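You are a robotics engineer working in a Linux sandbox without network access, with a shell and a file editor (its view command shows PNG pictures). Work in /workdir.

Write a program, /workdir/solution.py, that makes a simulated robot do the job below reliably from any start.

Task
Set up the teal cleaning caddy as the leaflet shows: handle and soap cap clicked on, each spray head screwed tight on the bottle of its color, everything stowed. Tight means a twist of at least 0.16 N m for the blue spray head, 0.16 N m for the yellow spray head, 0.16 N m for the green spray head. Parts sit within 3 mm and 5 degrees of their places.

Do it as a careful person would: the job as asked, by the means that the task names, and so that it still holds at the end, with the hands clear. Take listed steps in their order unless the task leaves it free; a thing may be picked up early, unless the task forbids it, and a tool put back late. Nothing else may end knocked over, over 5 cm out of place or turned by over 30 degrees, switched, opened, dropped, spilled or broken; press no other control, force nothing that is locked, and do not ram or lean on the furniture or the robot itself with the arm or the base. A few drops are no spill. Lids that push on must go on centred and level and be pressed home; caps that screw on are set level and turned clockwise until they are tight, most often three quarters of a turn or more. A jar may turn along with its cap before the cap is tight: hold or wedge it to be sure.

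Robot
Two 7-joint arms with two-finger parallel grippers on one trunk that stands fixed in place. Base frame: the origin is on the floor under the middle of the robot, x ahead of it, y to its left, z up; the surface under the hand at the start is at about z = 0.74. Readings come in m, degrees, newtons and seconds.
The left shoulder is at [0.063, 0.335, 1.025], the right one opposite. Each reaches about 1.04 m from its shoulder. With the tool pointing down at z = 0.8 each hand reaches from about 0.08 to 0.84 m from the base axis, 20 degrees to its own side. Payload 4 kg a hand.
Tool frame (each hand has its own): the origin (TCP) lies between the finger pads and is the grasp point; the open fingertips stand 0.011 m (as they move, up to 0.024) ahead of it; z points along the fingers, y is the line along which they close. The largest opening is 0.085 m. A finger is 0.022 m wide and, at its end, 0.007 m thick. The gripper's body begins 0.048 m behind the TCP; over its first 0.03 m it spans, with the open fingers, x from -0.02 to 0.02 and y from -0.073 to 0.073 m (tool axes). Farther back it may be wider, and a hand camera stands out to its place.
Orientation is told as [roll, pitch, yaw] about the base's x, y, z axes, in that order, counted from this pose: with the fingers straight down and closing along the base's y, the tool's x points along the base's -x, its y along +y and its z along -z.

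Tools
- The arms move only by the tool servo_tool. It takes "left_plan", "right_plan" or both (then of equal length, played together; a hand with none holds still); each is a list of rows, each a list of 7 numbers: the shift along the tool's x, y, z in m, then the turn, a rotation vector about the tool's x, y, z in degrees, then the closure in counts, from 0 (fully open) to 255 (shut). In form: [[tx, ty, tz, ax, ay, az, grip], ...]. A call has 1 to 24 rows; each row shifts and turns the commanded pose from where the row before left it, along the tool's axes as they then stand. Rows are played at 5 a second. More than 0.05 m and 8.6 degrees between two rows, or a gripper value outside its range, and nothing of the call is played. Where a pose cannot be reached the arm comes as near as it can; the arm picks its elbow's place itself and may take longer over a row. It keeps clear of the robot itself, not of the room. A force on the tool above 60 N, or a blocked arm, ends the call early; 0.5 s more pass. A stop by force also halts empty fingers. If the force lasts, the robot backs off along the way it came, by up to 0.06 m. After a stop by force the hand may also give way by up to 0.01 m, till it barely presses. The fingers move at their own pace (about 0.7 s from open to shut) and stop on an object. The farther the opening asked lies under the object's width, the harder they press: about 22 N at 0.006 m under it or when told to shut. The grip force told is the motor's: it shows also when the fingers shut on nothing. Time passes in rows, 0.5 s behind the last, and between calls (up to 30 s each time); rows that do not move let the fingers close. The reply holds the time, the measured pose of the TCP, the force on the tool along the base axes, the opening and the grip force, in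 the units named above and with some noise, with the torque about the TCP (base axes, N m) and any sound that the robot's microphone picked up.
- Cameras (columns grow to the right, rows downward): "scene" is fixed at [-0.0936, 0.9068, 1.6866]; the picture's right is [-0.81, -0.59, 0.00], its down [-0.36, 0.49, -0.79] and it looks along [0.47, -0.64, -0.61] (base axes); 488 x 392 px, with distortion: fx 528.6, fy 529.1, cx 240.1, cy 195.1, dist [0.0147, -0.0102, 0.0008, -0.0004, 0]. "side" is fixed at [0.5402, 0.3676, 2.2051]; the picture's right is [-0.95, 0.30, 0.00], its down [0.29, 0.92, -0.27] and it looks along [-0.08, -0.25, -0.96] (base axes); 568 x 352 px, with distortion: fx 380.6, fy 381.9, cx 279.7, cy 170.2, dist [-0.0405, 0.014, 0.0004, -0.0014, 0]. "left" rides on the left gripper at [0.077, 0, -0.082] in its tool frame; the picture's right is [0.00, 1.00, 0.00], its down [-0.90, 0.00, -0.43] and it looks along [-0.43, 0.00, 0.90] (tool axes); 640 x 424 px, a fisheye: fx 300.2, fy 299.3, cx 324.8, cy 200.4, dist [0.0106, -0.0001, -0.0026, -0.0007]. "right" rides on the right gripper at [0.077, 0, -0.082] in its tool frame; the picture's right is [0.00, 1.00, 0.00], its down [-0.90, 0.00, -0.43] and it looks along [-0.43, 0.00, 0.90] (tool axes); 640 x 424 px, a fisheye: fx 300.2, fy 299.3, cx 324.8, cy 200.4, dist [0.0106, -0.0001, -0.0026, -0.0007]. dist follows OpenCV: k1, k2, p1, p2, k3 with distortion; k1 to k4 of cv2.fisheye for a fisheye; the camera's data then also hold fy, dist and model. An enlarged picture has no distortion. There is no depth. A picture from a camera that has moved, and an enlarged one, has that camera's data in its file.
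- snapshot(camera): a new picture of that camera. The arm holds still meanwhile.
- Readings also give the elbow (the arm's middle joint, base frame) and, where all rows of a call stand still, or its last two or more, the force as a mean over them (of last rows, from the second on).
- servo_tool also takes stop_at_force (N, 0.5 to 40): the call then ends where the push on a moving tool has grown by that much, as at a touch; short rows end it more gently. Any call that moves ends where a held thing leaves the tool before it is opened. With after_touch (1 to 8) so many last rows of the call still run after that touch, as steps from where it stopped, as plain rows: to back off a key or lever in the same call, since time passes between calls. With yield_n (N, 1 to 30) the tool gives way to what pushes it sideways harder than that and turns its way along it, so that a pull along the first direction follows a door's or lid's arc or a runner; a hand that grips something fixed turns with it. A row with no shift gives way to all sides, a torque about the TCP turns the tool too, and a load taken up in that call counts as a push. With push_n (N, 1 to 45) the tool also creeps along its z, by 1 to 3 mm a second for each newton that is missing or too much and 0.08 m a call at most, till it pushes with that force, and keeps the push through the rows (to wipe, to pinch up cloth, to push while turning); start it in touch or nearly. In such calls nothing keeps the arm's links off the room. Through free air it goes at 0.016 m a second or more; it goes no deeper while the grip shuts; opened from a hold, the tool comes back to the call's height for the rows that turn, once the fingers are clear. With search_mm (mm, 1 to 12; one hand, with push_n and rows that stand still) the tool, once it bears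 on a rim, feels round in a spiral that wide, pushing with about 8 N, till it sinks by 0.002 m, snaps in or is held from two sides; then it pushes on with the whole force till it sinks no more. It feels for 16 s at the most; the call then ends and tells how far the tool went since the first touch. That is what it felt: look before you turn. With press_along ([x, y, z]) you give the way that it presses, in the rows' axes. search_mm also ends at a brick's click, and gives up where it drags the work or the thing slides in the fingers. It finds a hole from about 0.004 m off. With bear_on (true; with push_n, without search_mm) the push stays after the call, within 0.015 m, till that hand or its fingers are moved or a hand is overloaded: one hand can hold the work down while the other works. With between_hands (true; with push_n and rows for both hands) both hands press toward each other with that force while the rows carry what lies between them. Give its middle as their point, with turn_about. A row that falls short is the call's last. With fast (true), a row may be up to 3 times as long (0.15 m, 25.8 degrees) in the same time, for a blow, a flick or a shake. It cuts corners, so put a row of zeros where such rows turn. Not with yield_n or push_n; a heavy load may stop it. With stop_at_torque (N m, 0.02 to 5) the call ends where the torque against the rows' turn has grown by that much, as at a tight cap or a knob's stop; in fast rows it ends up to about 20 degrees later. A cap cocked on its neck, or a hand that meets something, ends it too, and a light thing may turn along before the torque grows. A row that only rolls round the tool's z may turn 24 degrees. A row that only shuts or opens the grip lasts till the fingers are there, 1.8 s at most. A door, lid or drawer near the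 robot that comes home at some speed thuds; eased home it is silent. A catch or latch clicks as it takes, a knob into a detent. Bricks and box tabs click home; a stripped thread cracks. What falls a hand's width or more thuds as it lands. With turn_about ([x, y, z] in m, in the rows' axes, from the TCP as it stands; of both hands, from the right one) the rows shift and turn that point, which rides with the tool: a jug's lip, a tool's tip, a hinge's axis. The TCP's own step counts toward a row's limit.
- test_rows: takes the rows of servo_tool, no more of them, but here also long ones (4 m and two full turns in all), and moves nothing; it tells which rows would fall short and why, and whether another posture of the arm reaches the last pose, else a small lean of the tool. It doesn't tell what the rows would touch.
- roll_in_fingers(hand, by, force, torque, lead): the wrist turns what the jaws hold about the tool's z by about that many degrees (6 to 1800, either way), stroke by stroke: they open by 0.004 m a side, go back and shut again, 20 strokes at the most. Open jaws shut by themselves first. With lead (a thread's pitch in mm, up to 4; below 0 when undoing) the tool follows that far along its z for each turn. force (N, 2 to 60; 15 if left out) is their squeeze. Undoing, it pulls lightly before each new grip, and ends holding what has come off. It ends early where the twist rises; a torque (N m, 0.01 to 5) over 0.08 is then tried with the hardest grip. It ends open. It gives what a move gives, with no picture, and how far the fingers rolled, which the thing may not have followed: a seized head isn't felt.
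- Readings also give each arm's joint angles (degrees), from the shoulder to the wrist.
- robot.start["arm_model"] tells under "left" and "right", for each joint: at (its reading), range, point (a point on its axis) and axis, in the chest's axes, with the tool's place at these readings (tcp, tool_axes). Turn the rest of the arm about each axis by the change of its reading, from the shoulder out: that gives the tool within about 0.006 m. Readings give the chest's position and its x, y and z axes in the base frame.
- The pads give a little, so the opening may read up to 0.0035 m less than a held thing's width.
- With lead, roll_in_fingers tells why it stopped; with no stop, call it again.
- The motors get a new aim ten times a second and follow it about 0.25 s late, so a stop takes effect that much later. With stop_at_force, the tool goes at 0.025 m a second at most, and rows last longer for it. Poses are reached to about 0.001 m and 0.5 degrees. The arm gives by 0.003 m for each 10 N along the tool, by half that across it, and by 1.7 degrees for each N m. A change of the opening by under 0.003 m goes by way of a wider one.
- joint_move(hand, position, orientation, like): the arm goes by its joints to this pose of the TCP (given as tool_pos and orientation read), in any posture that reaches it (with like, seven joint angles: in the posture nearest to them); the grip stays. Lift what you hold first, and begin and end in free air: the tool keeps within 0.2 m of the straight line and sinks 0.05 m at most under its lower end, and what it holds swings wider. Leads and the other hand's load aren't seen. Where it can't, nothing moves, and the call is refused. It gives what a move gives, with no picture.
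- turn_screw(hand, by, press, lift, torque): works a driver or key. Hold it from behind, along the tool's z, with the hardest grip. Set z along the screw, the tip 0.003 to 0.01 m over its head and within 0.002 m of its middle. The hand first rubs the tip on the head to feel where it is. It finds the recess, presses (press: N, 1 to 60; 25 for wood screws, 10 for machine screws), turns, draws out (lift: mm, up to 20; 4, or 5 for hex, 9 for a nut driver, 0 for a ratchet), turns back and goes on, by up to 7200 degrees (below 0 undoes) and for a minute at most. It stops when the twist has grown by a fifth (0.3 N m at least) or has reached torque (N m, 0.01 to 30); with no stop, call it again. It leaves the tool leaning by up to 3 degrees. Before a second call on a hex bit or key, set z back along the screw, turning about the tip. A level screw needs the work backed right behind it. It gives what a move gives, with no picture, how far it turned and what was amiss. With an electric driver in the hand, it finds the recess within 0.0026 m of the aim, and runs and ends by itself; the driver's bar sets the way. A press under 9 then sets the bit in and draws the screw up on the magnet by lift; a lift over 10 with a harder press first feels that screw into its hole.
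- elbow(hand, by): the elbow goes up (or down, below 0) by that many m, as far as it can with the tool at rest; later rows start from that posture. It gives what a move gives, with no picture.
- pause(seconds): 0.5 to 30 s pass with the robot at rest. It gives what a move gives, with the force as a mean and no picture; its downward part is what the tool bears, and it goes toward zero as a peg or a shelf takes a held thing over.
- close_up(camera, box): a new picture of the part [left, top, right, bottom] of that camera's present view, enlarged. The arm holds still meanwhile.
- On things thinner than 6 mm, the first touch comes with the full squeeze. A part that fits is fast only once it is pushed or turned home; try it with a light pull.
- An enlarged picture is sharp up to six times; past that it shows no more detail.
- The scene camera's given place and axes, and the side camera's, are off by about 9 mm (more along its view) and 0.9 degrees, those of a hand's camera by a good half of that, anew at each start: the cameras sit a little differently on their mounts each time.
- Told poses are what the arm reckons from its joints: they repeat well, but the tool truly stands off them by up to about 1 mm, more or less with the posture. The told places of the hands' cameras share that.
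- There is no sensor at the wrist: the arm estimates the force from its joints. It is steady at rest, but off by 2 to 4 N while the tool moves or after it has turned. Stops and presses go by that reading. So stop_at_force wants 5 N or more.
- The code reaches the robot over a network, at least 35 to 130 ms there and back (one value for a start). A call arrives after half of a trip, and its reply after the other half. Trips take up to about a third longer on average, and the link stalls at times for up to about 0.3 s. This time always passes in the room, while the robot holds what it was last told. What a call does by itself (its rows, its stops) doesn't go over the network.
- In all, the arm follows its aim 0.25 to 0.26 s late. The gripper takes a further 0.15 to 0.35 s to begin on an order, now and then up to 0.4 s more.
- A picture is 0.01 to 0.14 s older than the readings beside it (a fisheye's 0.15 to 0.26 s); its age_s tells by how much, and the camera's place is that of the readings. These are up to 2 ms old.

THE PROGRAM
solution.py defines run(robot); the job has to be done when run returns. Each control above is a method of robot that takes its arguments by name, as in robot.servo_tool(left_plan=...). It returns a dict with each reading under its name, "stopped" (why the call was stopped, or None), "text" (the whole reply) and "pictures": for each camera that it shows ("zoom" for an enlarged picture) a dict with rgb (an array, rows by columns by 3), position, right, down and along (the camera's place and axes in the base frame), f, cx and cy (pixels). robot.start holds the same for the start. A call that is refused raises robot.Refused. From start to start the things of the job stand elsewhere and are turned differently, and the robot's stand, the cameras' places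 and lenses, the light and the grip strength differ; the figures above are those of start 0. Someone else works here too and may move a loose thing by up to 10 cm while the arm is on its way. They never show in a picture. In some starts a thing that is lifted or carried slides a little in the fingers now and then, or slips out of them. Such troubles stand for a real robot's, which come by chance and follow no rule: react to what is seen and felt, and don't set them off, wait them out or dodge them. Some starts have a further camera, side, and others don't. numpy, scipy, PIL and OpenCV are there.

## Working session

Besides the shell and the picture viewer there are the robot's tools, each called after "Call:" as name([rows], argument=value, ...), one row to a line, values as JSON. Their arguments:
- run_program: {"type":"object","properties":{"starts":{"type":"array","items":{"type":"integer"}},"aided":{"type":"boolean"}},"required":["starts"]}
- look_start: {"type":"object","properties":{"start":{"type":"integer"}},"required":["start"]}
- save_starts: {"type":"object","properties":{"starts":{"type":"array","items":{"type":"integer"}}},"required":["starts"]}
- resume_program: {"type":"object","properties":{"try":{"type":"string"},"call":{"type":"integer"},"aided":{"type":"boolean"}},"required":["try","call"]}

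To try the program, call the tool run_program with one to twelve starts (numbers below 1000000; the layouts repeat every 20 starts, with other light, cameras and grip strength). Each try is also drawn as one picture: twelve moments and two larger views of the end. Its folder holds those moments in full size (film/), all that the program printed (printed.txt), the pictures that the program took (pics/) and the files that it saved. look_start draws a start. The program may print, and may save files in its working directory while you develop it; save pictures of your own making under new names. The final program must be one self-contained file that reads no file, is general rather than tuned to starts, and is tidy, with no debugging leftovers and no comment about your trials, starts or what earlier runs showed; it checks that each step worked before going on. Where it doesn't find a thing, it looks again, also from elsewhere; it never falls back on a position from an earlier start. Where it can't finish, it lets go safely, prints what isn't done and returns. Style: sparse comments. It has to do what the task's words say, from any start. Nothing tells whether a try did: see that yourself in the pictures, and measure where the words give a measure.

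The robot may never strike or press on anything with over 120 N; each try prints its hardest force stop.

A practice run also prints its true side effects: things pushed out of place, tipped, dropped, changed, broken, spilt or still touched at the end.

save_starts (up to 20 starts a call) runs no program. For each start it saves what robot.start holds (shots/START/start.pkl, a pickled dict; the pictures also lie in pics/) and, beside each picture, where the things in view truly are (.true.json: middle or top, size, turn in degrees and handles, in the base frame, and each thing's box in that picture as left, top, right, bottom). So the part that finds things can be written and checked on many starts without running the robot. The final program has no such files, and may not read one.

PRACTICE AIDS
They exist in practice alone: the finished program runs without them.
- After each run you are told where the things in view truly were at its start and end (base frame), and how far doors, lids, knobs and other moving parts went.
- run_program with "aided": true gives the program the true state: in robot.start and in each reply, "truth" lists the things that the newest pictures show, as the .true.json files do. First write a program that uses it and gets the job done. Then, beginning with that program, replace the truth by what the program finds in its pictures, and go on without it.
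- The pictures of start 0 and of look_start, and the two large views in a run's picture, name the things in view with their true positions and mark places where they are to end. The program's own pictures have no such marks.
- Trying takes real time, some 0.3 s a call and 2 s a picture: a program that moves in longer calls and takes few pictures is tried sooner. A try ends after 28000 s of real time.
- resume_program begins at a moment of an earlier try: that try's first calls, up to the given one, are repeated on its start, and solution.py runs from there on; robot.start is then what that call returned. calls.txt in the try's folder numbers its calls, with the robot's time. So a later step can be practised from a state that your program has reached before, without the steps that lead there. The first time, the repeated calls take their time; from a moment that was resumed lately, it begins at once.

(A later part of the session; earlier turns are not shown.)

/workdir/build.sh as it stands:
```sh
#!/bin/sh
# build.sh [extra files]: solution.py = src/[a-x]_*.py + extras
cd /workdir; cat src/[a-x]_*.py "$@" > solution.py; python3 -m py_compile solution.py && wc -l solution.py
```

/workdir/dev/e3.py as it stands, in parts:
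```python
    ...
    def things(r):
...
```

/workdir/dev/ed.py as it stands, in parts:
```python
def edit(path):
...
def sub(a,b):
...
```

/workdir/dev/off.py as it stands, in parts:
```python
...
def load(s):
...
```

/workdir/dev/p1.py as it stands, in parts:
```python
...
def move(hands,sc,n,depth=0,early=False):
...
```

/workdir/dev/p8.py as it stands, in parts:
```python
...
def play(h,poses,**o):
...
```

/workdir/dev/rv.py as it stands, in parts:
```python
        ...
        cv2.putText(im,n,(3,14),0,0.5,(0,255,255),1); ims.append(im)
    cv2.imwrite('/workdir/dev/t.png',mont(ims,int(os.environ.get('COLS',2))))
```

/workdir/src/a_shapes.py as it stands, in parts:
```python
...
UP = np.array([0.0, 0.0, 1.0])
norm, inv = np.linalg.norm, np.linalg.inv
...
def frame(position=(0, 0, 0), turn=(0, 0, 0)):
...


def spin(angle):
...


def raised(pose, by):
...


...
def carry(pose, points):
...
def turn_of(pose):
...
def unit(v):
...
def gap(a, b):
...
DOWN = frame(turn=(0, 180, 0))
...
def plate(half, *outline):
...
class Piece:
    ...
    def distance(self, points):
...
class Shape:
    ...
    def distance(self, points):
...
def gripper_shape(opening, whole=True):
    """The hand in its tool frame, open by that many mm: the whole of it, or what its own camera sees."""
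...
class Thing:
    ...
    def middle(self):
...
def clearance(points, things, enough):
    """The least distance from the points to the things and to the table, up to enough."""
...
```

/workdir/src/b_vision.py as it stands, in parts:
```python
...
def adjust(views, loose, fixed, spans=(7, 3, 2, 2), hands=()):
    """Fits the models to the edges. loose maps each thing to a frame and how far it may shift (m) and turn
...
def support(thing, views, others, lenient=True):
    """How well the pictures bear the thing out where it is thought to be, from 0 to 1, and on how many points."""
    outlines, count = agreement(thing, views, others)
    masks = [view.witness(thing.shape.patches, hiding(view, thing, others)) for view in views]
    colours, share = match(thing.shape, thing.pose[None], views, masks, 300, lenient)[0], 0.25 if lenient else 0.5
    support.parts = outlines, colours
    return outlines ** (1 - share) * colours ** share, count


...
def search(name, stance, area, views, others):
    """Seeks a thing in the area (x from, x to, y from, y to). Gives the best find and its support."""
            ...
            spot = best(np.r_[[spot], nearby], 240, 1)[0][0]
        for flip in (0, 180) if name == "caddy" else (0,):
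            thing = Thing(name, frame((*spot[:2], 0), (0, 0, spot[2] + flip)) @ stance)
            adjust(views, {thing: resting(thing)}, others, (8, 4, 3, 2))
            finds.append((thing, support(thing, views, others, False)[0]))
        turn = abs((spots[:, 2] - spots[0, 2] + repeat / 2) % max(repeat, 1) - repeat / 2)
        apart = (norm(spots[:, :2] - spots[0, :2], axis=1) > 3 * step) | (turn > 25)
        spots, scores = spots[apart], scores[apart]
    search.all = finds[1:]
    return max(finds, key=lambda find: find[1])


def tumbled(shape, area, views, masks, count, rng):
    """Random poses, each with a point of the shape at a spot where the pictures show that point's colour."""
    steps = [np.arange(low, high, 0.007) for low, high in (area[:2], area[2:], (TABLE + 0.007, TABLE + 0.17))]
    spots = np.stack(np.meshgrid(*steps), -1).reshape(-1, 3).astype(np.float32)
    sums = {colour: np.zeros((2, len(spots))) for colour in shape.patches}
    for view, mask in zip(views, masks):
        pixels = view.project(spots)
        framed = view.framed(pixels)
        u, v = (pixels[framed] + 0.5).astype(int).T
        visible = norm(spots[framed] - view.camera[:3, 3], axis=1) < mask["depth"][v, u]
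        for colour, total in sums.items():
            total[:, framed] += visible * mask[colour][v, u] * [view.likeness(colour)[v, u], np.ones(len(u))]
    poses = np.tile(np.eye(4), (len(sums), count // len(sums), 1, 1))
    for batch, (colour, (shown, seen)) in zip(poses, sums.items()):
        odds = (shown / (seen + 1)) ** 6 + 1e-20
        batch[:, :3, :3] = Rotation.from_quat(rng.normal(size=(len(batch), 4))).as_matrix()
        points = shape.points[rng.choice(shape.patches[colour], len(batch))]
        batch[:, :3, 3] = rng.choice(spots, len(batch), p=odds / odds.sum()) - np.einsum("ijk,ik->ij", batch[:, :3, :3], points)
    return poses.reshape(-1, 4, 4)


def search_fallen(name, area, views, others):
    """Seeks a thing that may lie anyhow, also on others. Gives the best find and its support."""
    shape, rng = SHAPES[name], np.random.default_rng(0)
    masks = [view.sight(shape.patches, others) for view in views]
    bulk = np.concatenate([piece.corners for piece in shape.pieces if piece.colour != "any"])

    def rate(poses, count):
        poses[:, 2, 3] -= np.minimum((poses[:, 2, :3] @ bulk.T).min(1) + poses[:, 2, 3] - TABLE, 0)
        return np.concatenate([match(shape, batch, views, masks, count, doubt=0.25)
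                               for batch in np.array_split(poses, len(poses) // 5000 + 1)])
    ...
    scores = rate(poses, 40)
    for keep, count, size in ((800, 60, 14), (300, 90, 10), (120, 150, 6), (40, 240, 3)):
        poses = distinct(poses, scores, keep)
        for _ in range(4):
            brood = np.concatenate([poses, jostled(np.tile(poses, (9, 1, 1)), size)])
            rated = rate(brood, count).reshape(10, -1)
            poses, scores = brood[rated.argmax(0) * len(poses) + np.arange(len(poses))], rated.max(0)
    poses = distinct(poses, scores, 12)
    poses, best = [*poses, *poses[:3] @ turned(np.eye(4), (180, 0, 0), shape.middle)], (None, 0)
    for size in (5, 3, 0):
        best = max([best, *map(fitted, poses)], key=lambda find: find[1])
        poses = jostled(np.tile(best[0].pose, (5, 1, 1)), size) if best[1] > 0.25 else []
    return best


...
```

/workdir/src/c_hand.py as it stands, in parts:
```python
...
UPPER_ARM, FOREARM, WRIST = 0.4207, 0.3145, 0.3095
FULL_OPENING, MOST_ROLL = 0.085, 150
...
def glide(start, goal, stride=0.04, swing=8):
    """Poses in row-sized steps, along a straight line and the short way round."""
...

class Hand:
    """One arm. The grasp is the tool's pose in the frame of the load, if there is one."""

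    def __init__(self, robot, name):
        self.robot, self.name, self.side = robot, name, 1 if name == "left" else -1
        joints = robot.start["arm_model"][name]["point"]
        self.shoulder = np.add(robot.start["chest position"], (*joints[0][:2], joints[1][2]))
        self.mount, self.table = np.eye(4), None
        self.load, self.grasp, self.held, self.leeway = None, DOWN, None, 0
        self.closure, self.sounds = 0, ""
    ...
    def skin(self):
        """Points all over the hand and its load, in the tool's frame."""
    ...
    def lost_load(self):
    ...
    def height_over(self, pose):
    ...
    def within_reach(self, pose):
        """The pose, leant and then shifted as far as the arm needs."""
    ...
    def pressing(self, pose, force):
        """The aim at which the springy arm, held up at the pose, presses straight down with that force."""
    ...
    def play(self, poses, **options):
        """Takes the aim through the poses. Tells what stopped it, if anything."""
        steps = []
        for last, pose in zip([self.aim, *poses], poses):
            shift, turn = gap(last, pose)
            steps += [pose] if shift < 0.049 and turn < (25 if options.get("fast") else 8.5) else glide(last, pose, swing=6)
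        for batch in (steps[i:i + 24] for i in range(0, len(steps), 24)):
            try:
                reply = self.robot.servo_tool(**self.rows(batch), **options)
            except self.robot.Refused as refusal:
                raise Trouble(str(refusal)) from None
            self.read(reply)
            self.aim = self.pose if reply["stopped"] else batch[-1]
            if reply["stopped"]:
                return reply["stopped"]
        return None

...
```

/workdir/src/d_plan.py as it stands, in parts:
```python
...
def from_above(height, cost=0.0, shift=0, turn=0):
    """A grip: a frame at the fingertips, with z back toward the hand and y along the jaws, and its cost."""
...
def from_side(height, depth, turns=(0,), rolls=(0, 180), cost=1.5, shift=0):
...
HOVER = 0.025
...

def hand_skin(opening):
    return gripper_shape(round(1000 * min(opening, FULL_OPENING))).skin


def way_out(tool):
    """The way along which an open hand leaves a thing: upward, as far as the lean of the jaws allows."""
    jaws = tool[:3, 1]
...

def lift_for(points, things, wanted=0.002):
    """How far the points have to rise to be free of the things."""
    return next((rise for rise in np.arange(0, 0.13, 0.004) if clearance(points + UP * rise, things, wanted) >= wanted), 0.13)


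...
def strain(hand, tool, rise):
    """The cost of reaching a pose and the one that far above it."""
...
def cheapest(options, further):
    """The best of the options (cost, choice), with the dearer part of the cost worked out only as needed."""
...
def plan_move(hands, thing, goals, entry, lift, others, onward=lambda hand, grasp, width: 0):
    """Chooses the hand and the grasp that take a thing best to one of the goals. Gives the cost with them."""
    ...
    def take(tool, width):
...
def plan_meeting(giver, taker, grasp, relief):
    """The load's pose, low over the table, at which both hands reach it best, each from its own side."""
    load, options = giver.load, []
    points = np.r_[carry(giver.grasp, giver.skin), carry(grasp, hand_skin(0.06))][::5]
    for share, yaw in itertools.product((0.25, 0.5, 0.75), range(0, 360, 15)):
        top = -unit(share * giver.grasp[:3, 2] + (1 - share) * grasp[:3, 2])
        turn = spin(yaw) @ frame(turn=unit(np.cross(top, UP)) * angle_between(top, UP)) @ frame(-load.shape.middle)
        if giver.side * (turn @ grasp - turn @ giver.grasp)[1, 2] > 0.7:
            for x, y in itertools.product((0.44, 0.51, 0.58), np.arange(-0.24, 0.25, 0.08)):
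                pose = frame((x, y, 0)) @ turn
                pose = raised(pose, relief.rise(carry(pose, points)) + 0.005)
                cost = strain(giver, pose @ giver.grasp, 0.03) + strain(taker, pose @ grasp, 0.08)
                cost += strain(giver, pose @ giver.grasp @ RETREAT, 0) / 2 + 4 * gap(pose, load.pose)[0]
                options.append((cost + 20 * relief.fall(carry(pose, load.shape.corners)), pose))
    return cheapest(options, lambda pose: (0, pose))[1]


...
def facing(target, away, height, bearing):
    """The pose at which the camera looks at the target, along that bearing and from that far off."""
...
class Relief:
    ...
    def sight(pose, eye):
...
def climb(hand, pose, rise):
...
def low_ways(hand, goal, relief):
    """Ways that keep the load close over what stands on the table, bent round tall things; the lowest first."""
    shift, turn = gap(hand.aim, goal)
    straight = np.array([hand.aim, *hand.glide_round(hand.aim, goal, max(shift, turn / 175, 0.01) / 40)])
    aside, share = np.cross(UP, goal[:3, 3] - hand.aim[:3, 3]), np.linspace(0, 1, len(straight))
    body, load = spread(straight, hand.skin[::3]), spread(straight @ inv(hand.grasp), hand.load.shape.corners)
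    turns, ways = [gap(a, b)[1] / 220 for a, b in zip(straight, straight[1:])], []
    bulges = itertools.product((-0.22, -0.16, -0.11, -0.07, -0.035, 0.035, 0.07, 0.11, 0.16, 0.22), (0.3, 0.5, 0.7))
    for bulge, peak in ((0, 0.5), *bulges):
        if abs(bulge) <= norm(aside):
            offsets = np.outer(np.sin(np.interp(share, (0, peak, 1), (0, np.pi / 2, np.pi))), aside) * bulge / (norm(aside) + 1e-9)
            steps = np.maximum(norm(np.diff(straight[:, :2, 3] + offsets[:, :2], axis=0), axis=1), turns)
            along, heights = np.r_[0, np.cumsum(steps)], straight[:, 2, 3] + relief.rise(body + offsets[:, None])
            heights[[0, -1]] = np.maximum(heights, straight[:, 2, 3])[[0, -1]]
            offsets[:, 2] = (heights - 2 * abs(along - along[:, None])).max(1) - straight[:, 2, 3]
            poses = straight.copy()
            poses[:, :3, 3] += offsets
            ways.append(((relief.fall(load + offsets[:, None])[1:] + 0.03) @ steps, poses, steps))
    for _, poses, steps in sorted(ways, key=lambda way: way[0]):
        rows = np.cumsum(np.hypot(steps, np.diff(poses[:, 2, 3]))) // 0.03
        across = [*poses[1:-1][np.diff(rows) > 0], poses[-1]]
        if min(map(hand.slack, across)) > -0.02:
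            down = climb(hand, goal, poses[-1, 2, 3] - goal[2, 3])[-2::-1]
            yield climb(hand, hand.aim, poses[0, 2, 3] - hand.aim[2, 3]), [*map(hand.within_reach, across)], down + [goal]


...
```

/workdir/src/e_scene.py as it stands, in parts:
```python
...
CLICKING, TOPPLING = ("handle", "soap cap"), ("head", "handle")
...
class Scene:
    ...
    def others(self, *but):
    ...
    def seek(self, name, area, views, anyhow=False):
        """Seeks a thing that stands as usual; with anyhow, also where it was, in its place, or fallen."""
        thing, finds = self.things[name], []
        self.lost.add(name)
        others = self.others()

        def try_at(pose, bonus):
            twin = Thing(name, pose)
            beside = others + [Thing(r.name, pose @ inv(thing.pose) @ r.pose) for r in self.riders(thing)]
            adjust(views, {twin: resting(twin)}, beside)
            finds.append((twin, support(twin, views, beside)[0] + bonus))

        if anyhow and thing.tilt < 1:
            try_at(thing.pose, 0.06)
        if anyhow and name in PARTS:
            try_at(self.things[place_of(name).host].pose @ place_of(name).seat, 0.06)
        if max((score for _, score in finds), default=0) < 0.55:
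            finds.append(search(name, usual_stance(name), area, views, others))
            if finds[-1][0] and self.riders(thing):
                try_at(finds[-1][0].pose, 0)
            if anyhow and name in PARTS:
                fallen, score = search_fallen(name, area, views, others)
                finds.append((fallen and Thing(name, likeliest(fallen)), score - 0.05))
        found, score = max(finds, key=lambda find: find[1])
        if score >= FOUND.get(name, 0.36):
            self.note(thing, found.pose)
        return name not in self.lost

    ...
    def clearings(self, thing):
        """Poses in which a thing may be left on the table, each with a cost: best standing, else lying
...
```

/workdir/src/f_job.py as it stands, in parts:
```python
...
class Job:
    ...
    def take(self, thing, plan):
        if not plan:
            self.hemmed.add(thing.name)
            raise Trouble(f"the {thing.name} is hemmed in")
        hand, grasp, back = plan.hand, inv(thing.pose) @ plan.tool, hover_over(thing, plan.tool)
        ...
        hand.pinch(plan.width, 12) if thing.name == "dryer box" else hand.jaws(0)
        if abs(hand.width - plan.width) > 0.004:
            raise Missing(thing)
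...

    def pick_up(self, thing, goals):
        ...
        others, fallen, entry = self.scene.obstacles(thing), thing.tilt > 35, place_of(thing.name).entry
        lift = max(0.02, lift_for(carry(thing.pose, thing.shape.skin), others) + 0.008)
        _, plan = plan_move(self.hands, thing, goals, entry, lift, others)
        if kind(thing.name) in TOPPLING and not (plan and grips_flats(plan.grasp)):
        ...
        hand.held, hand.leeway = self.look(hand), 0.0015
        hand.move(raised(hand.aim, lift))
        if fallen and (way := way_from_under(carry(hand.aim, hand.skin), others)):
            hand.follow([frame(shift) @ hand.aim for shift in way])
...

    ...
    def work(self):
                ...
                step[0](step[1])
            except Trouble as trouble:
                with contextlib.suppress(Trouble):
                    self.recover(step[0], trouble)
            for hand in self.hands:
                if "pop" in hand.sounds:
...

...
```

```bash
cd /workdir; cat dev/ed.py; cat src/z_debug.py | head -130; cat dev/undef.py
```

```text
def edit(path):
    global s,P
    P='/workdir/src/'+path; s=open(P).read()
def swap(start,end,new):
    global s
    a=s.index(start); b=s.index(end,a) if end else len(s); s=s[:a]+new+s[b:]; open(P,'w').write(s)
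def sub(a,b):
    global s
    assert a in s,a
    s=s.replace(a,b); open(P,'w').write(s)


# ======== development only ========
import copy, pickle, time, traceback, base64
LOG = open('log.txt', 'w')
np.set_printoptions(suppress=True, linewidth=200, precision=1)
TRUE={'caddy':'cleaning caddy','leaflet':'leaflet','handle':'caddy handle','dryer box':'dryer sheet box','soap':'soap bottle','bag roll':'trash bag roll','eraser':'eraser pad','brush':'scrub brush','soap cap':'soap cap','stand':'drying stand','holder':'slotted holder'}
for _c in COLOURS: TRUE[_c+' head']=_c+' spray head'; TRUE[_c+' bottle']=_c+' spray bottle'
class Spy:
    def __init__(s, robot, n=0):
        s.r, s.start, s.Refused, s.n, s.t, s.last = robot, robot.start, robot.Refused, n, 0, robot.start
        s.truth = {t['name']: t for t in robot.start.get('truth', [])}; s.looks = []; s.held = []; s.now = dict(s.truth)
    def __getattr__(s, name):
        def call(**kw):
            try: rep = getattr(s.r, name)(**kw)
            except s.Refused as e:
                log('REFUSED', name, str(e)[:200]); raise
            s.n += globals().get('COUNT_TESTS', 1) or name != 'test_rows'; s.t = rep.get('time_s', s.t)
            if s.t - s.start.get('time_s', 0) > globals().get('CAP', 2100): raise TimeoutError('dev time cap')
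            if 'left_tool_pos' in rep: s.last = rep
            if name == 'snapshot':
                s.now = {t['name']: t for t in rep.get('truth', [])}
                held = [TRUE[h.load.name] for h in JOB.hands if h.load]
                for k, t in s.now.items():
                    o = s.truth.get(k)
                    if o and k not in held and k not in s.held and (norm(np.subtract(o['centre'], t['centre'])) > 0.004 or abs(o['tilt'] - t['tilt']) > 4):
                        log('  TRUTH', k, 'moved', 1000 * np.subtract(t['centre'], o['centre']), 'yaw', round(wrap(t['yaw'] - o['yaw'])), 'tilt', t['tilt'])
                s.truth.update(s.now); s.held = held
                if any(t['centre'][2] < 0.5 for t in s.now.values()): raise TimeoutError('on the floor')
            if rep.get('stopped'): log('  stopped:', str(rep['stopped']).replace('the force on the tool changed by as much as was asked','touch').split('; the commanded')[0][:170])
            if name == 'test_rows' and 'every row' not in rep['text']: log('  TEST', rep['text'][:300])
            if rep.get('heard'): log('  heard:', rep['heard'])
            return rep
        return call
SPY = JOB = None
def log(*a): print('%4d %5.0f' % (SPY.n, SPY.t), *a, file=LOG, flush=True)
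def err(thing):
    t = getattr(SPY, 'now', SPY.truth).get(TRUE.get(thing.name))
    if not t: return ''
    rp = thing.shape.repeat
    return 'err %s yaw %.1f tilt %.1f/%s' % (1000 * (thing.middle - t['centre']), (bearing_of(thing.pose[:, 0]) - t['yaw'] + rp / 2) % rp - rp / 2 if rp else 0, thing.tilt, t['tilt'])
def show(a):
    if isinstance(a, (Thing, Hand)): return a.name
    if isinstance(a, (float, np.floating)): return '%.4g' % a
    if isinstance(a, np.ndarray): return str(1000 * a[:3, 3]) if a.shape == (4, 4) else '~'
    if isinstance(a, Plan): return '%s pitch %.0f w %.0f open %.0f roll %.0f' % (a.hand.name, angle_between(a.tool[:3, 2], -UP), 1000 * a.width, 1000 * a.opening, a.hand.posture(a.tool)[2])
    if isinstance(a, tuple) and len(a) < 4: return '(' + ' '.join(map(show, a)) + ')'
    return str(a) if isinstance(a, (str, int, bool, np.bool_, np.integer, type(None))) else '~'
def trace(owner, name, before=False, extra=None, args=True):
    d = owner if isinstance(owner, dict) else owner.__dict__
    if name not in d: return
    f = d[name]
    def g(*a, **k):
        words = ' '.join(w for w in map(show, a) if w != '~') if args else ''
        if before: log(name.upper(), words)
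        was = {id(x): x.pose.copy() for x in a if isinstance(x, Thing)}
        if isinstance(a[-1], Hand) or len(a) > 1 and isinstance(a[1], Hand): was['grasp'] = a[1].grasp.copy()
        r = f(*a, **k)
        if not before: log(' ', name, words, '->', show(r), extra(a, was) if extra else '')
        return r
    owner.__setitem__(name, g) if isinstance(owner, dict) else setattr(owner, name, g)
def moved(a, was):
    t = a[1]; d = inv(was[id(t)]) @ t.pose
    return 'by %s %.1f %s' % (1000 * (t.place - was[id(t)][:3, 3]), turn_of(d)[2], err(t))
def slid(a, was):
    h = a[1]; d = inv(h.grasp) @ was['grasp']
    return '%s base %s turn %s %s' % (h.load.name, 1000 * (inv(h.grasp)[:3, 3] - inv(was['grasp'])[:3, 3]), turn_of(d), err(h.load)) if h.load else ''
def state(h): return 'z %.1f ' % (1000 * h.pose[2, 3]) + 'lag %s w %.1f/%.0f F %s' % (1000 * (h.pose[:3, 3] - h.aim[:3, 3]), 1000 * h.width, h.squeeze, np.array(SPY.last[h.name + '_contact_force']))
def dump():
    sc = JOB.scene
    return dict(n=SPY.n, hands=[{k: (v.name if isinstance(v, Thing) else v) for k, v in h.__dict__.items() if k not in ('robot', 'held')} for h in JOB.hands],
                job={k: (v.name if isinstance(v, Hand) else copy.deepcopy(v)) for k, v in JOB.__dict__.items() if k not in ('robot', 'scene', 'hands', 'views', 'survey')},
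                things=sc and {k: t.pose.copy() for k, t in sc.things.items()}, seats=sc and {k: (h.name, s) for k, (h, s) in sc.seats.items()},
                table=sc and sc.table.shape.corners, lost=sc and set(sc.lost), fast=sc and set(sc.fast), racked=sc and {k: (h.name, s) for k, (h, s) in sc.racked.items()}, truth=getattr(SPY, 'now', SPY.truth))
_look = Hand.look
def look(h):
    v = _look(h); SPY.looks.append(dict(dump(), hand=h.name, lens={k: x for k, x in v.lens.items() if k != 'rgb'})); return v
Hand.look = look
STEPS = []
for _n in ('make_room', 'unhem', 'straighten', 'fit', 'tighten', 'click', 'check', 'search_for'):
    if _n in Job.__dict__:
        def _w(self, *a, _f=Job.__dict__[_n], _n=_n):
            STEPS.append(((_n, *map(show, a)), dump())); pickle.dump((STEPS, SPY.looks), open('state.pkl', 'wb')); return _f(self, *a)
        _w.__name__ = _n; setattr(Job, _n, _w)
for _n in ('make_room', 'unhem', 'straighten', 'fit', 'tighten', 'click', 'park', 'recover', 'find', 'set_aside', 'check', 'release', 'lower', 'look_all_over', 'unwind', 'pass_on'): trace(Job, _n, True)
trace(Job, 'measure_held', extra=slid); trace(globals(), 'fit_held', args=False); trace(globals(), 'plan_meeting'); trace(Job, 'check_load', extra=lambda a, w: err(a[1].load)); trace(Scene, 'measure', extra=moved)
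trace(Scene, 'seek', extra=lambda a, w: err(a[0].things[a[1]]) if a[1] in a[0].things else '')
trace(Scene, 'note', extra=lambda a, w: 'seated %s fast %s' % (a[1].name in a[0].seats, a[1].name in a[0].fast)); trace(globals(), 'search_fallen'); trace(globals(), 'slide_of'); trace(globals(), 'search'); trace(globals(), 'plan_move'); trace(globals(), 'plan_turning')
for _n in ('feel', 'press', 'jaws'): trace(Hand, _n, extra=lambda a, w: state(a[0]))
trace(Job, 'stroke', extra=lambda a, w: 'z %.1f ' % (1000 * a[1].load.place[2]) + state(a[1]) if a[1].load else '')
trace(globals(), 'plan_showing'); trace(Job, 'travel', extra=lambda a, w: str(np.array(a[1].joints).round()))
_init = Trouble.__init__
def _trouble(s, *a): log('TROUBLE', *a); Exception.__init__(s, *a)
Trouble.__init__ = _trouble
RESUME = globals().get('RESUME')
def restore(st, robot):
    job = Job.__new__(Job); job.robot = robot; job.hands = []
    slab = Thing('table', frame(UP * TABLE), Shape(Piece('any', 1000 * st['table'], True), spacing=0.03))
    ft = globals()['find_table']; globals()['find_table'] = lambda v: slab
    sc = job.scene = Scene([]); globals()['find_table'] = ft
    sc.things = {k: Thing(k, p) for k, p in st['things'].items()}; sc.lost, sc.fast = st['lost'], st['fast']
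    sc.seats, sc.racked = ({k: (sc.things[h], s) for k, (h, s) in st[w].items()} for w in ('seats', 'racked'))
    for d in st['hands']:
        h = Hand.__new__(Hand); h.__dict__.update(d); h.robot = robot; h.held = None; h.load = h.load and sc.things[h.load]; job.hands.append(h)
    job.__dict__.update(st['job']); job.busy = next((h for h in job.hands if h.name == job.busy), None)
    return job
_jinit = Job.__init__
def _ji(self, robot):
    global JOB
    JOB = self
    if RESUME:
        self.__dict__.update(restore(pickle.loads(base64.b64decode(RESUME)), robot).__dict__); self.survey = lambda: None
    else: _jinit(self, robot)
Job.__init__ = _ji
_dump = dump
def dump():
    d = _dump(); d['job'].pop('survey', None); return d
_run = run
def run(robot):
    global SPY
    SPY = Spy(robot, pickle.loads(base64.b64decode(RESUME))['n'] if RESUME else 0); t0 = time.process_time()
    try: _run(SPY)
    except Exception: log('CRASH', traceback.format_exc()); print('CRASH')
    log('END cpu %.0f' % (time.process_time() - t0)); pickle.dump((STEPS, SPY.looks), open('state.pkl', 'wb'))
"""names that are read but never bound, attributes that are read but never set, and unused definitions"""
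import ast,builtins,sys,glob,collections
src=''.join(open(f).read() for f in sorted(glob.glob('/workdir/src/[a-x]_*.py'))); tree=ast.parse(src)
def bound(n):
    out=set()
    for x in ast.walk(n):
        if isinstance(x,ast.Name) and not isinstance(x.ctx,ast.Load): out.add(x.id)
        elif isinstance(x,(ast.FunctionDef,ast.ClassDef)): out.add(x.name)
        elif isinstance(x,ast.arg): out.add(x.arg)
        elif isinstance(x,ast.alias): out.add((x.asname or x.name).split('.')[0])
        elif isinstance(x,ast.ExceptHandler) and x.name: out.add(x.name)
    return out
G=set(dir(builtins)); tops=[]
for n in tree.body:
    if isinstance(n,(ast.FunctionDef,ast.ClassDef)): G.add(n.name); tops+=[m for m in n.body if isinstance(m,ast.FunctionDef)] if isinstance(n,ast.ClassDef) else [n]
    else: G|=bound(n)
for f in tops:
    b=bound(f); loads={x.id for x in ast.walk(f) if isinstance(x,ast.Name) and isinstance(x.ctx,ast.Load)}
    if loads-b-G: print('undefined',f.name,loads-b-G)
    un=b-loads-{f.name,'_','self'}
    if un: print('unused local',f.name,un)
loads=collections.Counter([x.id for x in ast.walk(tree) if isinstance(x,ast.Name) and isinstance(x.ctx,ast.Load)]+[x.attr for x in ast.walk(tree) if isinstance(x,ast.Attribute) and isinstance(x.ctx,ast.Load)])
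sets={x.attr for x in ast.walk(tree) if isinstance(x,ast.Attribute) and not isinstance(x.ctx,ast.Load)}|{f.name for f in tops}
print('unused',[n for n in (G-set(dir(builtins)))|sets if not loads[n] and not n.startswith('__')])
print('attrs',{x.attr for x in ast.walk(tree) if isinstance(x,ast.Attribute) and isinstance(x.value,ast.Name) and x.value.id in('self','hand','scene','thing','view','plan','place','shape','load','watcher')}-sets)
print('long',[i+1 for i,l in enumerate(src.split('\n')) if len(l)>125])
```

```bash
cd /workdir; export OMP_NUM_THREADS=1 OPENBLAS_NUM_THREADS=1; cat > /tmp/e.py <<'EOF'
import sys; sys.path.insert(0,'/workdir/dev')
import ed
from ed import edit, sub
edit('b_vision.py')
sub("    support.parts = outlines, colours\n","")
sub("    search.all = finds[1:]\n","")
sub("TABLE + 0.17))]","TABLE + 0.2))]")
sub('''def search_fallen(name, area, views, others):
    """Seeks a thing that may lie anyhow, also on others. Gives the best find and its support."""''',
'''def search_fallen(name, area, views, others, last):
    """Seeks a thing that may lie anyhow, also on others or at its last pose. Gives the best find and its support."""''')
sub("poses, best = [*poses, *poses[:3] @ turned","poses, best = [last, *poses, *poses[:3] @ turned")
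edit('e_scene.py')
sub("search_fallen(name, area, views, others)","search_fallen(name, area, views, others, thing.pose)")
edit('d_plan.py')
sub('''def lift_for(points, things, wanted=0.002):
    """How far the points have to rise to be free of the things."""
    return next((rise for rise in np.arange(0, 0.13, 0.004) if clearance(points + UP * rise, things, wanted) >= wanted), 0.13)
''','''def lift_for(points, things, wanted=0.002, way=UP):
    """How far the points have to rise to be free of the things."""
    rises = np.arange(0, 0.13, 0.004)
    return next((rise for rise in rises if clearance(points + way * rise, things, wanted) >= wanted), 0.13)


def way_up(thing, others):
    """A head whose tube is still in a slot or a neck has to leave along its own axis."""
    tube = carry(thing.pose, thing.shape.skin[thing.shape.skin[:, 2] < -0.015])
    return thing.pose[:3, 2] if len(tube) and thing.tilt < 70 and clearance(tube, others, 0.002) < 0 else UP
''')
sub("+ 4 * gap(pose, load.pose)[0]","+ 10 * gap(pose, load.pose)[0]")
edit('f_job.py')
sub("if abs(hand.width - plan.width) > 0.004:","if hand.lost_load() or abs(hand.width - plan.width) > 0.004:")
sub('''        lift = max(0.02, lift_for(carry(thing.pose, thing.shape.skin), others) + 0.008)
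''','''        upward = way_up(thing, others)
        lift = max(0.02, lift_for(carry(thing.pose, thing.shape.skin), others, way=upward) + 0.008)
''')
sub("hand.move(raised(hand.aim, lift))\n        if fallen","hand.move(hand.within_reach(frame(lift * upward) @ hand.aim))\n        if fallen")
sub('''            except Trouble as trouble:
                with contextlib.suppress(Trouble):
                    self.recover''','''            except Trouble as trouble:
                print(f"Setback with the {step[1]}: {trouble}.")
                with contextlib.suppress(Trouble):
                    self.recover''')
EOF
python3 /tmp/e.py; sh build.sh; python3 dev/undef.py; awk 'length>120{print FILENAME":"FNR": "length}' src/[a-x]_*.py | wc -l;  awk 'length>120{print FILENAME":"FNR": "$0}' src/[a-x]_*.py
```

```text
2239 solution.py
unused local sight {'weight'}
unused local match {'total'}
unused []
attrs {'host', 'opening', 'entry'}
long [280, 736, 760, 959, 1104, 1221, 1379, 1406, 1566, 1652, 1665, 1669, 1683, 2000]
28
src/a_shapes.py:280:             plate(19, (65, -91), (91, -78), (103, -104), (77, -117)), plate(8, (38, -131), (38, -117), (75, -100), (80, -112)),
src/b_vision.py:62:         return np.stack([self.lens["f"] * scale * x + self.lens["cx"], self.lens["fy"] * scale * y + self.lens["cy"]], -1)
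src/b_vision.py:296:         shares.append(sums[0, 1] / len(patch) * len(shape.patches[colour]) ** 0.5 + 1e-6 if lenient else 1 - 0.6 * minor)
src/b_vision.py:404:         batch[:, :3, 3] = rng.choice(spots, len(batch), p=odds / odds.sum()) - np.einsum("ijk,ik->ij", batch[:, :3, :3], points)
src/b_vision.py:428:         traits = np.c_[poses[:, :3] @ np.r_[shape.middle, 1] / 0.03, 1.5 * poses[:, :3, 2], poses[:, :3, 0] * bool(shape.repeat)]
src/b_vision.py:461:         adjust([picture], {twin: (picture.tool @ frame(UP * 0.012), (0.004, 0.0003, 0.004, 0.2, 4, 0.2))}, things, (5, 3, 2))
src/c_hand.py:56:         own = gripper_shape(round(1000 * min(max(self.width, FULL_OPENING * (1 - self.closure / 255)), FULL_OPENING))).skin
src/c_hand.py:75:         side, lead = unit(np.array([-along[1], along[0], 0])), (length ** 2 + FOREARM ** 2 - UPPER_ARM ** 2) / (2 * length)
src/c_hand.py:133:         return {f"{self.name}_plan": [[*map(float, step[:3, 3]), *map(float, turn_of(step)), self.closure] for step in steps]}
src/c_hand.py:148:             steps += [pose] if shift < 0.049 and turn < (25 if options.get("fast") else 8.5) else glide(last, pose, swing=6)
src/d_plan.py:25:     "eraser": (from_above(74, turn=90) + from_above(74, 0.2) + from_above(83, 0.3, turn=90) + from_above(82, 0.6, 12, 90)
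src/d_plan.py:68:     tips = frame(UP * (bite * np.cos(lean) + 0.008 * abs(np.sin(lean)))) @ DOWN @ frame(turn=(0, pitch, 0)) @ frame(UP * bite)
src/d_plan.py:185:             starts = [(strain(hand, tool, max(lift, 0.04)) + yields * (turn / 25) ** 2, tool) for turn, tool in zip(turns, tools)]
src/d_plan.py:342:         eyes = [(above, facing(middle, 0.32, middle[2] + above, 90 * hand.side)) for above in (0.1, 0.15, 0.2, 0.25, 0.3)]
src/d_plan.py:343:         cost, eye = cheapest([(strain(watcher, eye, 0) + 8 * above, eye) for above, eye in eyes], lambda eye: sight(choice[1], eye))
src/d_plan.py:357:     return [hand.within_reach(raised(pose, by)) for by in np.linspace(0, max(rise, 0), int(max(rise, 0) / 0.035) + 2)[1:]]
src/d_plan.py:370:             offsets = np.outer(np.sin(np.interp(share, (0, peak, 1), (0, np.pi / 2, np.pi))), aside) * bulge / (norm(aside) + 1e-9)
src/d_plan.py:383:             yield climb(hand, hand.aim, poses[0, 2, 3] - hand.aim[2, 3]), [*map(hand.within_reach, across)], down + [goal]
src/e_scene.py:114:             if np.hypot(x, y) < 0.005 and -0.01 < height < (0.008 if name in CLICKING else 0.005) and thing.tilt < 6 and square:
src/e_scene.py:192:             return min(caddy.shape.distance(carry(inv(caddy.pose), carry(thing.pose, thing.shape.skin) - shift)).min(), 0.06)
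src/e_scene.py:200:                 if free < min(0.006, now + length / 5) or not (near < x.min() < x.max() < far and right < y.min() < y.max() < left):
src/e_scene.py:213:         leans = {(0, 0, 0): 2 * topples, (90, 0, 0): 20, (-90, 0, 0): 20, (0, 90, 0): 20 + topples, (0, -90, 0): 20 + topples}
src/e_scene.py:217:             spots = np.array(list(itertools.product(np.arange(near + 0.08, far - 0.1, 0.02), side + np.arange(-0.14, 0.15, 0.02))))
src/f_job.py:6: PECKS = [spin(way) @ frame((far, 0, 0)) @ spin(-way) for far, ways in ((0.0018, (0, 180, 60, 240, 120, 300)), (0.0035, (0, 180)))
src/f_job.py:113:                 cost = strain(hand, tool, 0) + 3 * away + 4 * alike + 0.7 * (hand is not self.busy) + 4 * bool(hand.load)
src/f_job.py:224:         hand = self.take(thing, plan or plan_move(self.hands, thing, self.scene.clearings(thing), HOVER, lift, others)[1])
src/f_job.py:323:                 hand.play([raised(pose, hand.height_over(pose) + 0.004) for pose in (hand.pose, hand.pose, home, home, home)])
src/f_job.py:412:         poses = [hand.pressing(raised(axis, sinking * (turn - start)) @ spin(turn) @ hand.grasp, force) for turn in turns]
```

```bash
cd /workdir; export OMP_NUM_THREADS=1 OPENBLAS_NUM_THREADS=1; cat > /tmp/e.py <<'EOF'
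import sys; sys.path.insert(0,'/workdir/dev')
import ed
from ed import edit, sub
edit('a_shapes.py')
sub('''            plate(19, (65, -91), (91, -78), (103, -104), (77, -117)), plate(8, (38, -131), (38, -117), (75, -100), (80, -112)),
''','''            plate(19, (65, -91), (91, -78), (103, -104), (77, -117)),
            plate(8, (38, -131), (38, -117), (75, -100), (80, -112)),
''')
edit('b_vision.py')
sub('''        return np.stack([self.lens["f"] * scale * x + self.lens["cx"], self.lens["fy"] * scale * y + self.lens["cy"]], -1)
''','''        u, v = self.lens["f"] * scale * x, self.lens["fy"] * scale * y
        return np.stack([u + self.lens["cx"], v + self.lens["cy"]], -1)
''')
sub('''        shares.append(sums[0, 1] / len(patch) * len(shape.patches[colour]) ** 0.5 + 1e-6 if lenient else 1 - 0.6 * minor)
''','''        shown = sums[0, 1] / len(patch) * len(shape.patches[colour]) ** 0.5 + 1e-6
        shares.append(shown if lenient else 1 - 0.6 * minor)
''')
sub('''        batch[:, :3, 3] = rng.choice(spots, len(batch), p=odds / odds.sum()) - np.einsum("ijk,ik->ij", batch[:, :3, :3], points)
''','''        chosen = rng.choice(spots, len(batch), p=odds / odds.sum())
        batch[:, :3, 3] = chosen - np.einsum("ijk,ik->ij", batch[:, :3, :3], points)
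''')
sub('''        traits = np.c_[poses[:, :3] @ np.r_[shape.middle, 1] / 0.03, 1.5 * poses[:, :3, 2], poses[:, :3, 0] * bool(shape.repeat)]
''','''        middles = poses[:, :3] @ np.r_[shape.middle, 1]
        traits = np.c_[middles / 0.03, 1.5 * poses[:, :3, 2], poses[:, :3, 0] * bool(shape.repeat)]
''')
sub('''        adjust([picture], {twin: (picture.tool @ frame(UP * 0.012), (0.004, 0.0003, 0.004, 0.2, 4, 0.2))}, things, (5, 3, 2))
''','''        freedom = picture.tool @ frame(UP * 0.012), (0.004, 0.0003, 0.004, 0.2, 4, 0.2)
        adjust([picture], {twin: freedom}, things, (5, 3, 2))
''')
edit('c_hand.py')
sub('''        own = gripper_shape(round(1000 * min(max(self.width, FULL_OPENING * (1 - self.closure / 255)), FULL_OPENING))).skin
''','''        own = hand_skin(max(self.width, FULL_OPENING * (1 - self.closure / 255)))
''')
sub('''class Hand:
''','''def hand_skin(opening):
    return gripper_shape(round(1000 * min(opening, FULL_OPENING))).skin


class Hand:
''')
sub('''        side, lead = unit(np.array([-along[1], along[0], 0])), (length ** 2 + FOREARM ** 2 - UPPER_ARM ** 2) / (2 * length)
''','''        side = unit(np.array([-along[1], along[0], 0]))
        lead = (length ** 2 + FOREARM ** 2 - UPPER_ARM ** 2) / (2 * length)
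''')
sub('''        return {f"{self.name}_plan": [[*map(float, step[:3, 3]), *map(float, turn_of(step)), self.closure] for step in steps]}
''','''        rows = [[*map(float, step[:3, 3]), *map(float, turn_of(step)), self.closure] for step in steps]
        return {f"{self.name}_plan": rows}
''')
sub('''        steps = []
        for last, pose in zip([self.aim, *poses], poses):
            shift, turn = gap(last, pose)
            steps += [pose] if shift < 0.049 and turn < (25 if options.get("fast") else 8.5) else glide(last, pose, swing=6)
''','''        steps, most_turn = [], 25 if options.get("fast") else 8.5
        for last, pose in zip([self.aim, *poses], poses):
            shift, turn = gap(last, pose)
            steps += [pose] if shift < 0.049 and turn < most_turn else glide(last, pose, swing=6)
''')
edit('d_plan.py')
sub('''def hand_skin(opening):
    return gripper_shape(round(1000 * min(opening, FULL_OPENING))).skin


''','')
sub('''    "eraser": (from_above(74, turn=90) + from_above(74, 0.2) + from_above(83, 0.3, turn=90) + from_above(82, 0.6, 12, 90)
               + from_above(82, 0.6, -12, 90) + from_side(78, 6) + from_side(78, -5, (90,)) + from_side(25, 6, cost=4)),
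''','''    "eraser": (from_above(74, turn=90) + from_above(74, 0.2) + from_above(83, 0.3, turn=90)
               + from_above(82, 0.6, 12, 90) + from_above(82, 0.6, -12, 90) + from_side(78, 6)
               + from_side(78, -5, (90,)) + from_side(25, 6, cost=4)),
''')
sub('''    tips = frame(UP * (bite * np.cos(lean) + 0.008 * abs(np.sin(lean)))) @ DOWN @ frame(turn=(0, pitch, 0)) @ frame(UP * bite)
''','''    pivot = frame(UP * (bite * np.cos(lean) + 0.008 * abs(np.sin(lean))))
    tips = pivot @ DOWN @ frame(turn=(0, pitch, 0)) @ frame(UP * bite)
''')
sub('''            starts = [(strain(hand, tool, max(lift, 0.04)) + yields * (turn / 25) ** 2, tool) for turn, tool in zip(turns, tools)]
''','''            starts = [(strain(hand, tool, max(lift, 0.04)) + yields * (turn / 25) ** 2, tool)
                      for turn, tool in zip(turns, tools)]
''')
sub('''        eyes = [(above, facing(middle, 0.32, middle[2] + above, 90 * hand.side)) for above in (0.1, 0.15, 0.2, 0.25, 0.3)]
        cost, eye = cheapest([(strain(watcher, eye, 0) + 8 * above, eye) for above, eye in eyes], lambda eye: sight(choice[1], eye))
''','''        eyes = {above: facing(middle, 0.32, middle[2] + above, 90 * hand.side) for above in (0.1, 0.15, 0.2, 0.25, 0.3)}
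        rated = [(strain(watcher, eye, 0) + 8 * above, eye) for above, eye in eyes.items()]
        cost, eye = cheapest(rated, lambda eye: sight(choice[1], eye))
''')
sub('''    return [hand.within_reach(raised(pose, by)) for by in np.linspace(0, max(rise, 0), int(max(rise, 0) / 0.035) + 2)[1:]]
''','''    rise = max(rise, 0)
    return [hand.within_reach(raised(pose, by)) for by in np.linspace(0, rise, int(rise / 0.035) + 2)[1:]]
''')
sub('''            offsets = np.outer(np.sin(np.interp(share, (0, peak, 1), (0, np.pi / 2, np.pi))), aside) * bulge / (norm(aside) + 1e-9)
''','''            offsets = np.outer(bulge * np.sin(np.interp(share, (0, peak, 1), (0, np.pi / 2, np.pi))), unit(aside))
''')
sub('''            down = climb(hand, goal, poses[-1, 2, 3] - goal[2, 3])[-2::-1]
            yield climb(hand, hand.aim, poses[0, 2, 3] - hand.aim[2, 3]), [*map(hand.within_reach, across)], down + [goal]
''','''            up = climb(hand, hand.aim, poses[0, 2, 3] - hand.aim[2, 3])
            down = climb(hand, goal, poses[-1, 2, 3] - goal[2, 3])[-2::-1]
            yield up, [*map(hand.within_reach, across)], down + [goal]
''')
edit('e_scene.py')
sub('''            if np.hypot(x, y) < 0.005 and -0.01 < height < (0.008 if name in CLICKING else 0.005) and thing.tilt < 6 and square:
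''','''            sunk = -0.01 < height < (0.008 if name in CLICKING else 0.005)
            if np.hypot(x, y) < 0.005 and sunk and thing.tilt < 6 and square:
''')
sub('''            return min(caddy.shape.distance(carry(inv(caddy.pose), carry(thing.pose, thing.shape.skin) - shift)).min(), 0.06)
''','''            skin = carry(thing.pose, thing.shape.skin) - shift
            return min(caddy.shape.distance(carry(inv(caddy.pose), skin)).min(), 0.06)
''')
sub('''                if free < min(0.006, now + length / 5) or not (near < x.min() < x.max() < far and right < y.min() < y.max() < left):
''','''                on_table = near < x.min() < x.max() < far and right < y.min() < y.max() < left
                if free < min(0.006, now + length / 5) or not on_table:
''')
sub('''        leans = {(0, 0, 0): 2 * topples, (90, 0, 0): 20, (-90, 0, 0): 20, (0, 90, 0): 20 + topples, (0, -90, 0): 20 + topples}
''','''        leans = {(0, 0, 0): 2 * topples, (90, 0, 0): 20, (-90, 0, 0): 20,
                 (0, 90, 0): 20 + topples, (0, -90, 0): 20 + topples}
''')
sub('''            spots = np.array(list(itertools.product(np.arange(near + 0.08, far - 0.1, 0.02), side + np.arange(-0.14, 0.15, 0.02))))
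''','''            xs, ys = np.arange(near + 0.08, far - 0.1, 0.02), side + np.arange(-0.14, 0.15, 0.02)
            spots = np.array(list(itertools.product(xs, ys)))
''')
edit('f_job.py')
sub('''PECKS = [spin(way) @ frame((far, 0, 0)) @ spin(-way) for far, ways in ((0.0018, (0, 180, 60, 240, 120, 300)), (0.0035, (0, 180)))
         for way in ways]
''','''PECKS = [frame(far * spin(way)[:3, 0]) for far, ways in ((0.0018, (0, 180, 60, 240, 120, 300)), (0.0035, (0, 180)))
         for way in ways]
''')
sub('''                cost = strain(hand, tool, 0) + 3 * away + 4 * alike + 0.7 * (hand is not self.busy) + 4 * bool(hand.load)
                options.append((cost, (hand, tool, bearing)))
''','''                bother = 0.7 * (hand is not self.busy) + 4 * bool(hand.load)
                options.append((strain(hand, tool, 0) + 3 * away + 4 * alike + bother, (hand, tool, bearing)))
''')
sub('''        hand = self.take(thing, plan or plan_move(self.hands, thing, self.scene.clearings(thing), HOVER, lift, others)[1])
''','''        plan = plan or plan_move(self.hands, thing, self.scene.clearings(thing), HOVER, lift, others)[1]
        hand = self.take(thing, plan)
''')
sub('''                hand.play([raised(pose, hand.height_over(pose) + 0.004) for pose in (hand.pose, hand.pose, home, home, home)])
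''','''                hand.play([raised(pose, hand.height_over(pose) + 0.004) for pose in [hand.pose] * 2 + [home] * 3])
''')
sub('''        poses = [hand.pressing(raised(axis, sinking * (turn - start)) @ spin(turn) @ hand.grasp, force) for turn in turns]
''','''        poses = [raised(axis, sinking * (turn - start)) @ spin(turn) @ hand.grasp for turn in turns]
        poses = [hand.pressing(pose, force) for pose in poses]
''')
EOF
python3 /tmp/e.py; sh build.sh; python3 dev/undef.py; awk 'length>120{print FILENAME":"FNR": "$0}' src/[a-x]_*.py; cat dev/p8.py | head -70; (time python3 dev/p8.py 1 12 head) 2>&1 | tail -12
```

```text
2260 solution.py
unused local sight {'weight'}
unused local match {'total'}
unused []
attrs {'host', 'opening', 'entry'}
long []
"""p8.py seed count kinds | p8.py all layouts..: the real Job on a blind kinematic fake"""
from p1 import *
import off
OUT=[]
def say(*a): OUT.append(' '.join(map(str,a)))
def play(h,poses,**o):
    h.aim=h.pose=poses[-1]; h.roll=h.posture(h.pose)[2]; h.joints=[0]*7
    if h.closure<255 and not h.load: h.width=FULL_OPENING*(1-h.closure/255); h.squeeze=0
    if h.load: h.load.pose=h.pose@inv(h.grasp)
Hand.play=play; Hand.swing=lambda h,g:play(h,[g]); Hand.look=lambda h:None; Hand.feel=lambda h,g,f=8:play(h,[g]); Hand.press=lambda h,p,f:setattr(h,'sounds','snap')
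def jaws(h,o):
    h.closure=closure_for(o); h.width=o; h.squeeze=0
    if o==0:
        p=min((carry(inv(h.pads),carry(t.pose,t.shape.skin)) for t in JOB.scene.others()),key=lambda p:norm(p,axis=1).min())
        h.width=JOB.want; h.squeeze=30
Hand.jaws=jaws; Hand.pinch=lambda h,w,f:jaws(h,0)
class Fake(Job):
    def look(s,h): pass
    def confirm(s,*a): pass
    def check_load(s,*a): pass
    def measure_held(s,*a): return True
    def find(s,t): pass
    def take(s,t,p):
        if p: s.want=p.width; say('take',p.hand.name[0],'w%.0f p%.0f r%.0f'%(1000*p.width,angle_between(p.tool[:3,2],-UP),1000*room(p.tool,p.opening,s.scene.obstacles(t))))
        return Job.take(s,t,p)
    def pass_on(s,g,goals,e):
        s.want=.0195 if 'head' in g.load.name else .014; r=Job.pass_on(s,g,goals,e); say('PASS' if r is not g else 'nopass'); return r
    def release(s,h,host,seat): say('put p%.0f'%angle_between(h.pose[:3,2],-UP)); s.scene.seat(h.load,host,seat if 'head' not in h.load.name else frame(UP*.1205)@spin(-90)); s.let_go(h)
    def lower(s,h): say('ASIDE',np.round(h.load.middle[:2],2),'t%.0f'%h.load.tilt); h.move(raised(h.aim,-HOVER)); s.let_go(h)
    def unhem(s,n): say('unhem'); Job.unhem(s,n)
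Scene.measure=lambda *a:(1,100)
_pm=off.plan_meeting
def pm(g,t,grasp,relief):
    r=_pm(g,t,grasp,relief); global MEET
    if r is not None:
        say('meet',np.round(r[:3,3],2),'lean %.0f %.0f'%tuple(angle_between((r@x)[:3,2],-UP) for x in(g.grasp,grasp)),'gap %.0f'%(1000*clearance(carry(raised(grasp,2),hand_skin(.05)),[Thing('h',raised(g.grasp,2),g.body.shape)],.05)))
        MEET.append([Thing(g.load.name,r),Thing('h',r@g.grasp,g.body.shape),Thing('h',r@grasp,gripper_shape(50))])
    return r
off.plan_meeting=pm; MEET=[]
def make(s):
    global JOB
    hands,sc=setup(s); JOB=j=Fake.__new__(Fake); j.hands,j.scene,j.busy,j.faint,j.hemmed,j.checked,j.unvetted=hands,sc,None,set(),set(),False,list(PARTS[7:])
    for h in hands: h.swing(j.rest(h))
    return j
def do(j,n):
    for k in range(4):
        try:
            if n in j.hemmed: j.unhem(n)
            j.fit(n)
        except Trouble as e:
            say('!!',e)
            if any(h.load for h in j.hands): return
        if n in j.scene.seats and not any(h.load for h in j.hands): return True
    say('**FAIL')
def lying(t,sc,rng):
    for k in range(500):
        lean=[(100,0,0),(-100,0,0)][rng.integers(2)] if kind(t.name)=='head' else [(90,0,0),(-90,0,0),(0,90,0)][rng.integers(2 if t.name=='handle' else 3)]
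        f=rng.uniform(-.1,.9); spot=t.place[:2]*(1-f)+sc.things['caddy'].place[:2]*f+rng.normal(size=2)*.06
        P=frame((*spot,0),(0,0,rng.uniform(0,360)))@frame(turn=lean)@frame(-t.shape.middle); P=raised(P,TABLE-carry(P,t.shape.corners)[:,2].min())
        near,far,right,left=sc.area
        if near+.02<spot[0]<far-.02 and right+.02<spot[1]<left-.02 and clearance(carry(raised(P,.003),t.shape.skin),sc.others(t),.002)>=.002: return likeliest(Thing(t.name,P))
if __name__=='__main__':
  if sys.argv[1]=='all':
    for s in map(int,sys.argv[2:]):
        j=make(s); t0=time.time(); odd=[]
        for n in PARTS[7:]:
            OUT.clear(); j.make_room(n)
            if OUT: odd.append('EARLY '+n+': '+', '.join(OUT))
        for n in PARTS:
            OUT.clear(); do(j,n)
4 L14 blue head [0.58 0.28] top-102 near stand 10: take l w58 p2 r12, meet [0.45 0.06 0.88] lean 19 79 gap 11, PASS, put p16 21s
5 L8 blue head [0.62 0.26] top 148 near stand 5: take l w80 p6 r5, meet [0.56 0.14 0.86] lean 51 51 gap 8, PASS, put p40 11s
6 L10 yellow head [0.55 0.26] top -94 near stand 24: take l w58 p6 r12, meet [0.49 0.15 0.89] lean 53 53 gap 11, PASS, put p0 17s
7 L1 blue head [0.63 0.17] top  52 near caddy 5: take l w58 p2 r12, meet [0.57 0.15 0.88] lean 49 49 gap 11, PASS, put p16 14s
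8 L7 blue head [0.59 0.37] top-136 near stand 17: take l w58 p10 r10, meet [0.51 0.22 0.86] lean 45 45 gap 11, PASS, put p32 14s
9 L14 blue head [0.48 0.4 ] top-171 near stand 23: take l w58 p6 r12, meet [0.44 0.23 0.86] lean 86 19 gap 13, PASS, put p16 14s
10 L13 blue head [0.67 0.2 ] top -37 near caddy 4: take l w58 p14 r1, meet [0.57 0.22 0.92] lean 57 57 gap 14, PASS, put p8 15s
11 L5 blue head [0.48 0.29] top -98 near stand 16: take l w58 p2 r12, meet [0.43 0.22 0.87] lean 49 49 gap 10, PASS, put p8 19s

real	3m17.359s
user	3m15.858s
sys	0m0.219s
```

```bash
cd /workdir; sh build.sh; rm -rf src_bak5; cp -r src src_bak5; grep -c "development only" solution.py; ls runs | tail -3
```

```text
2260 solution.py
0
035_start41
035_start44
035_start51
```

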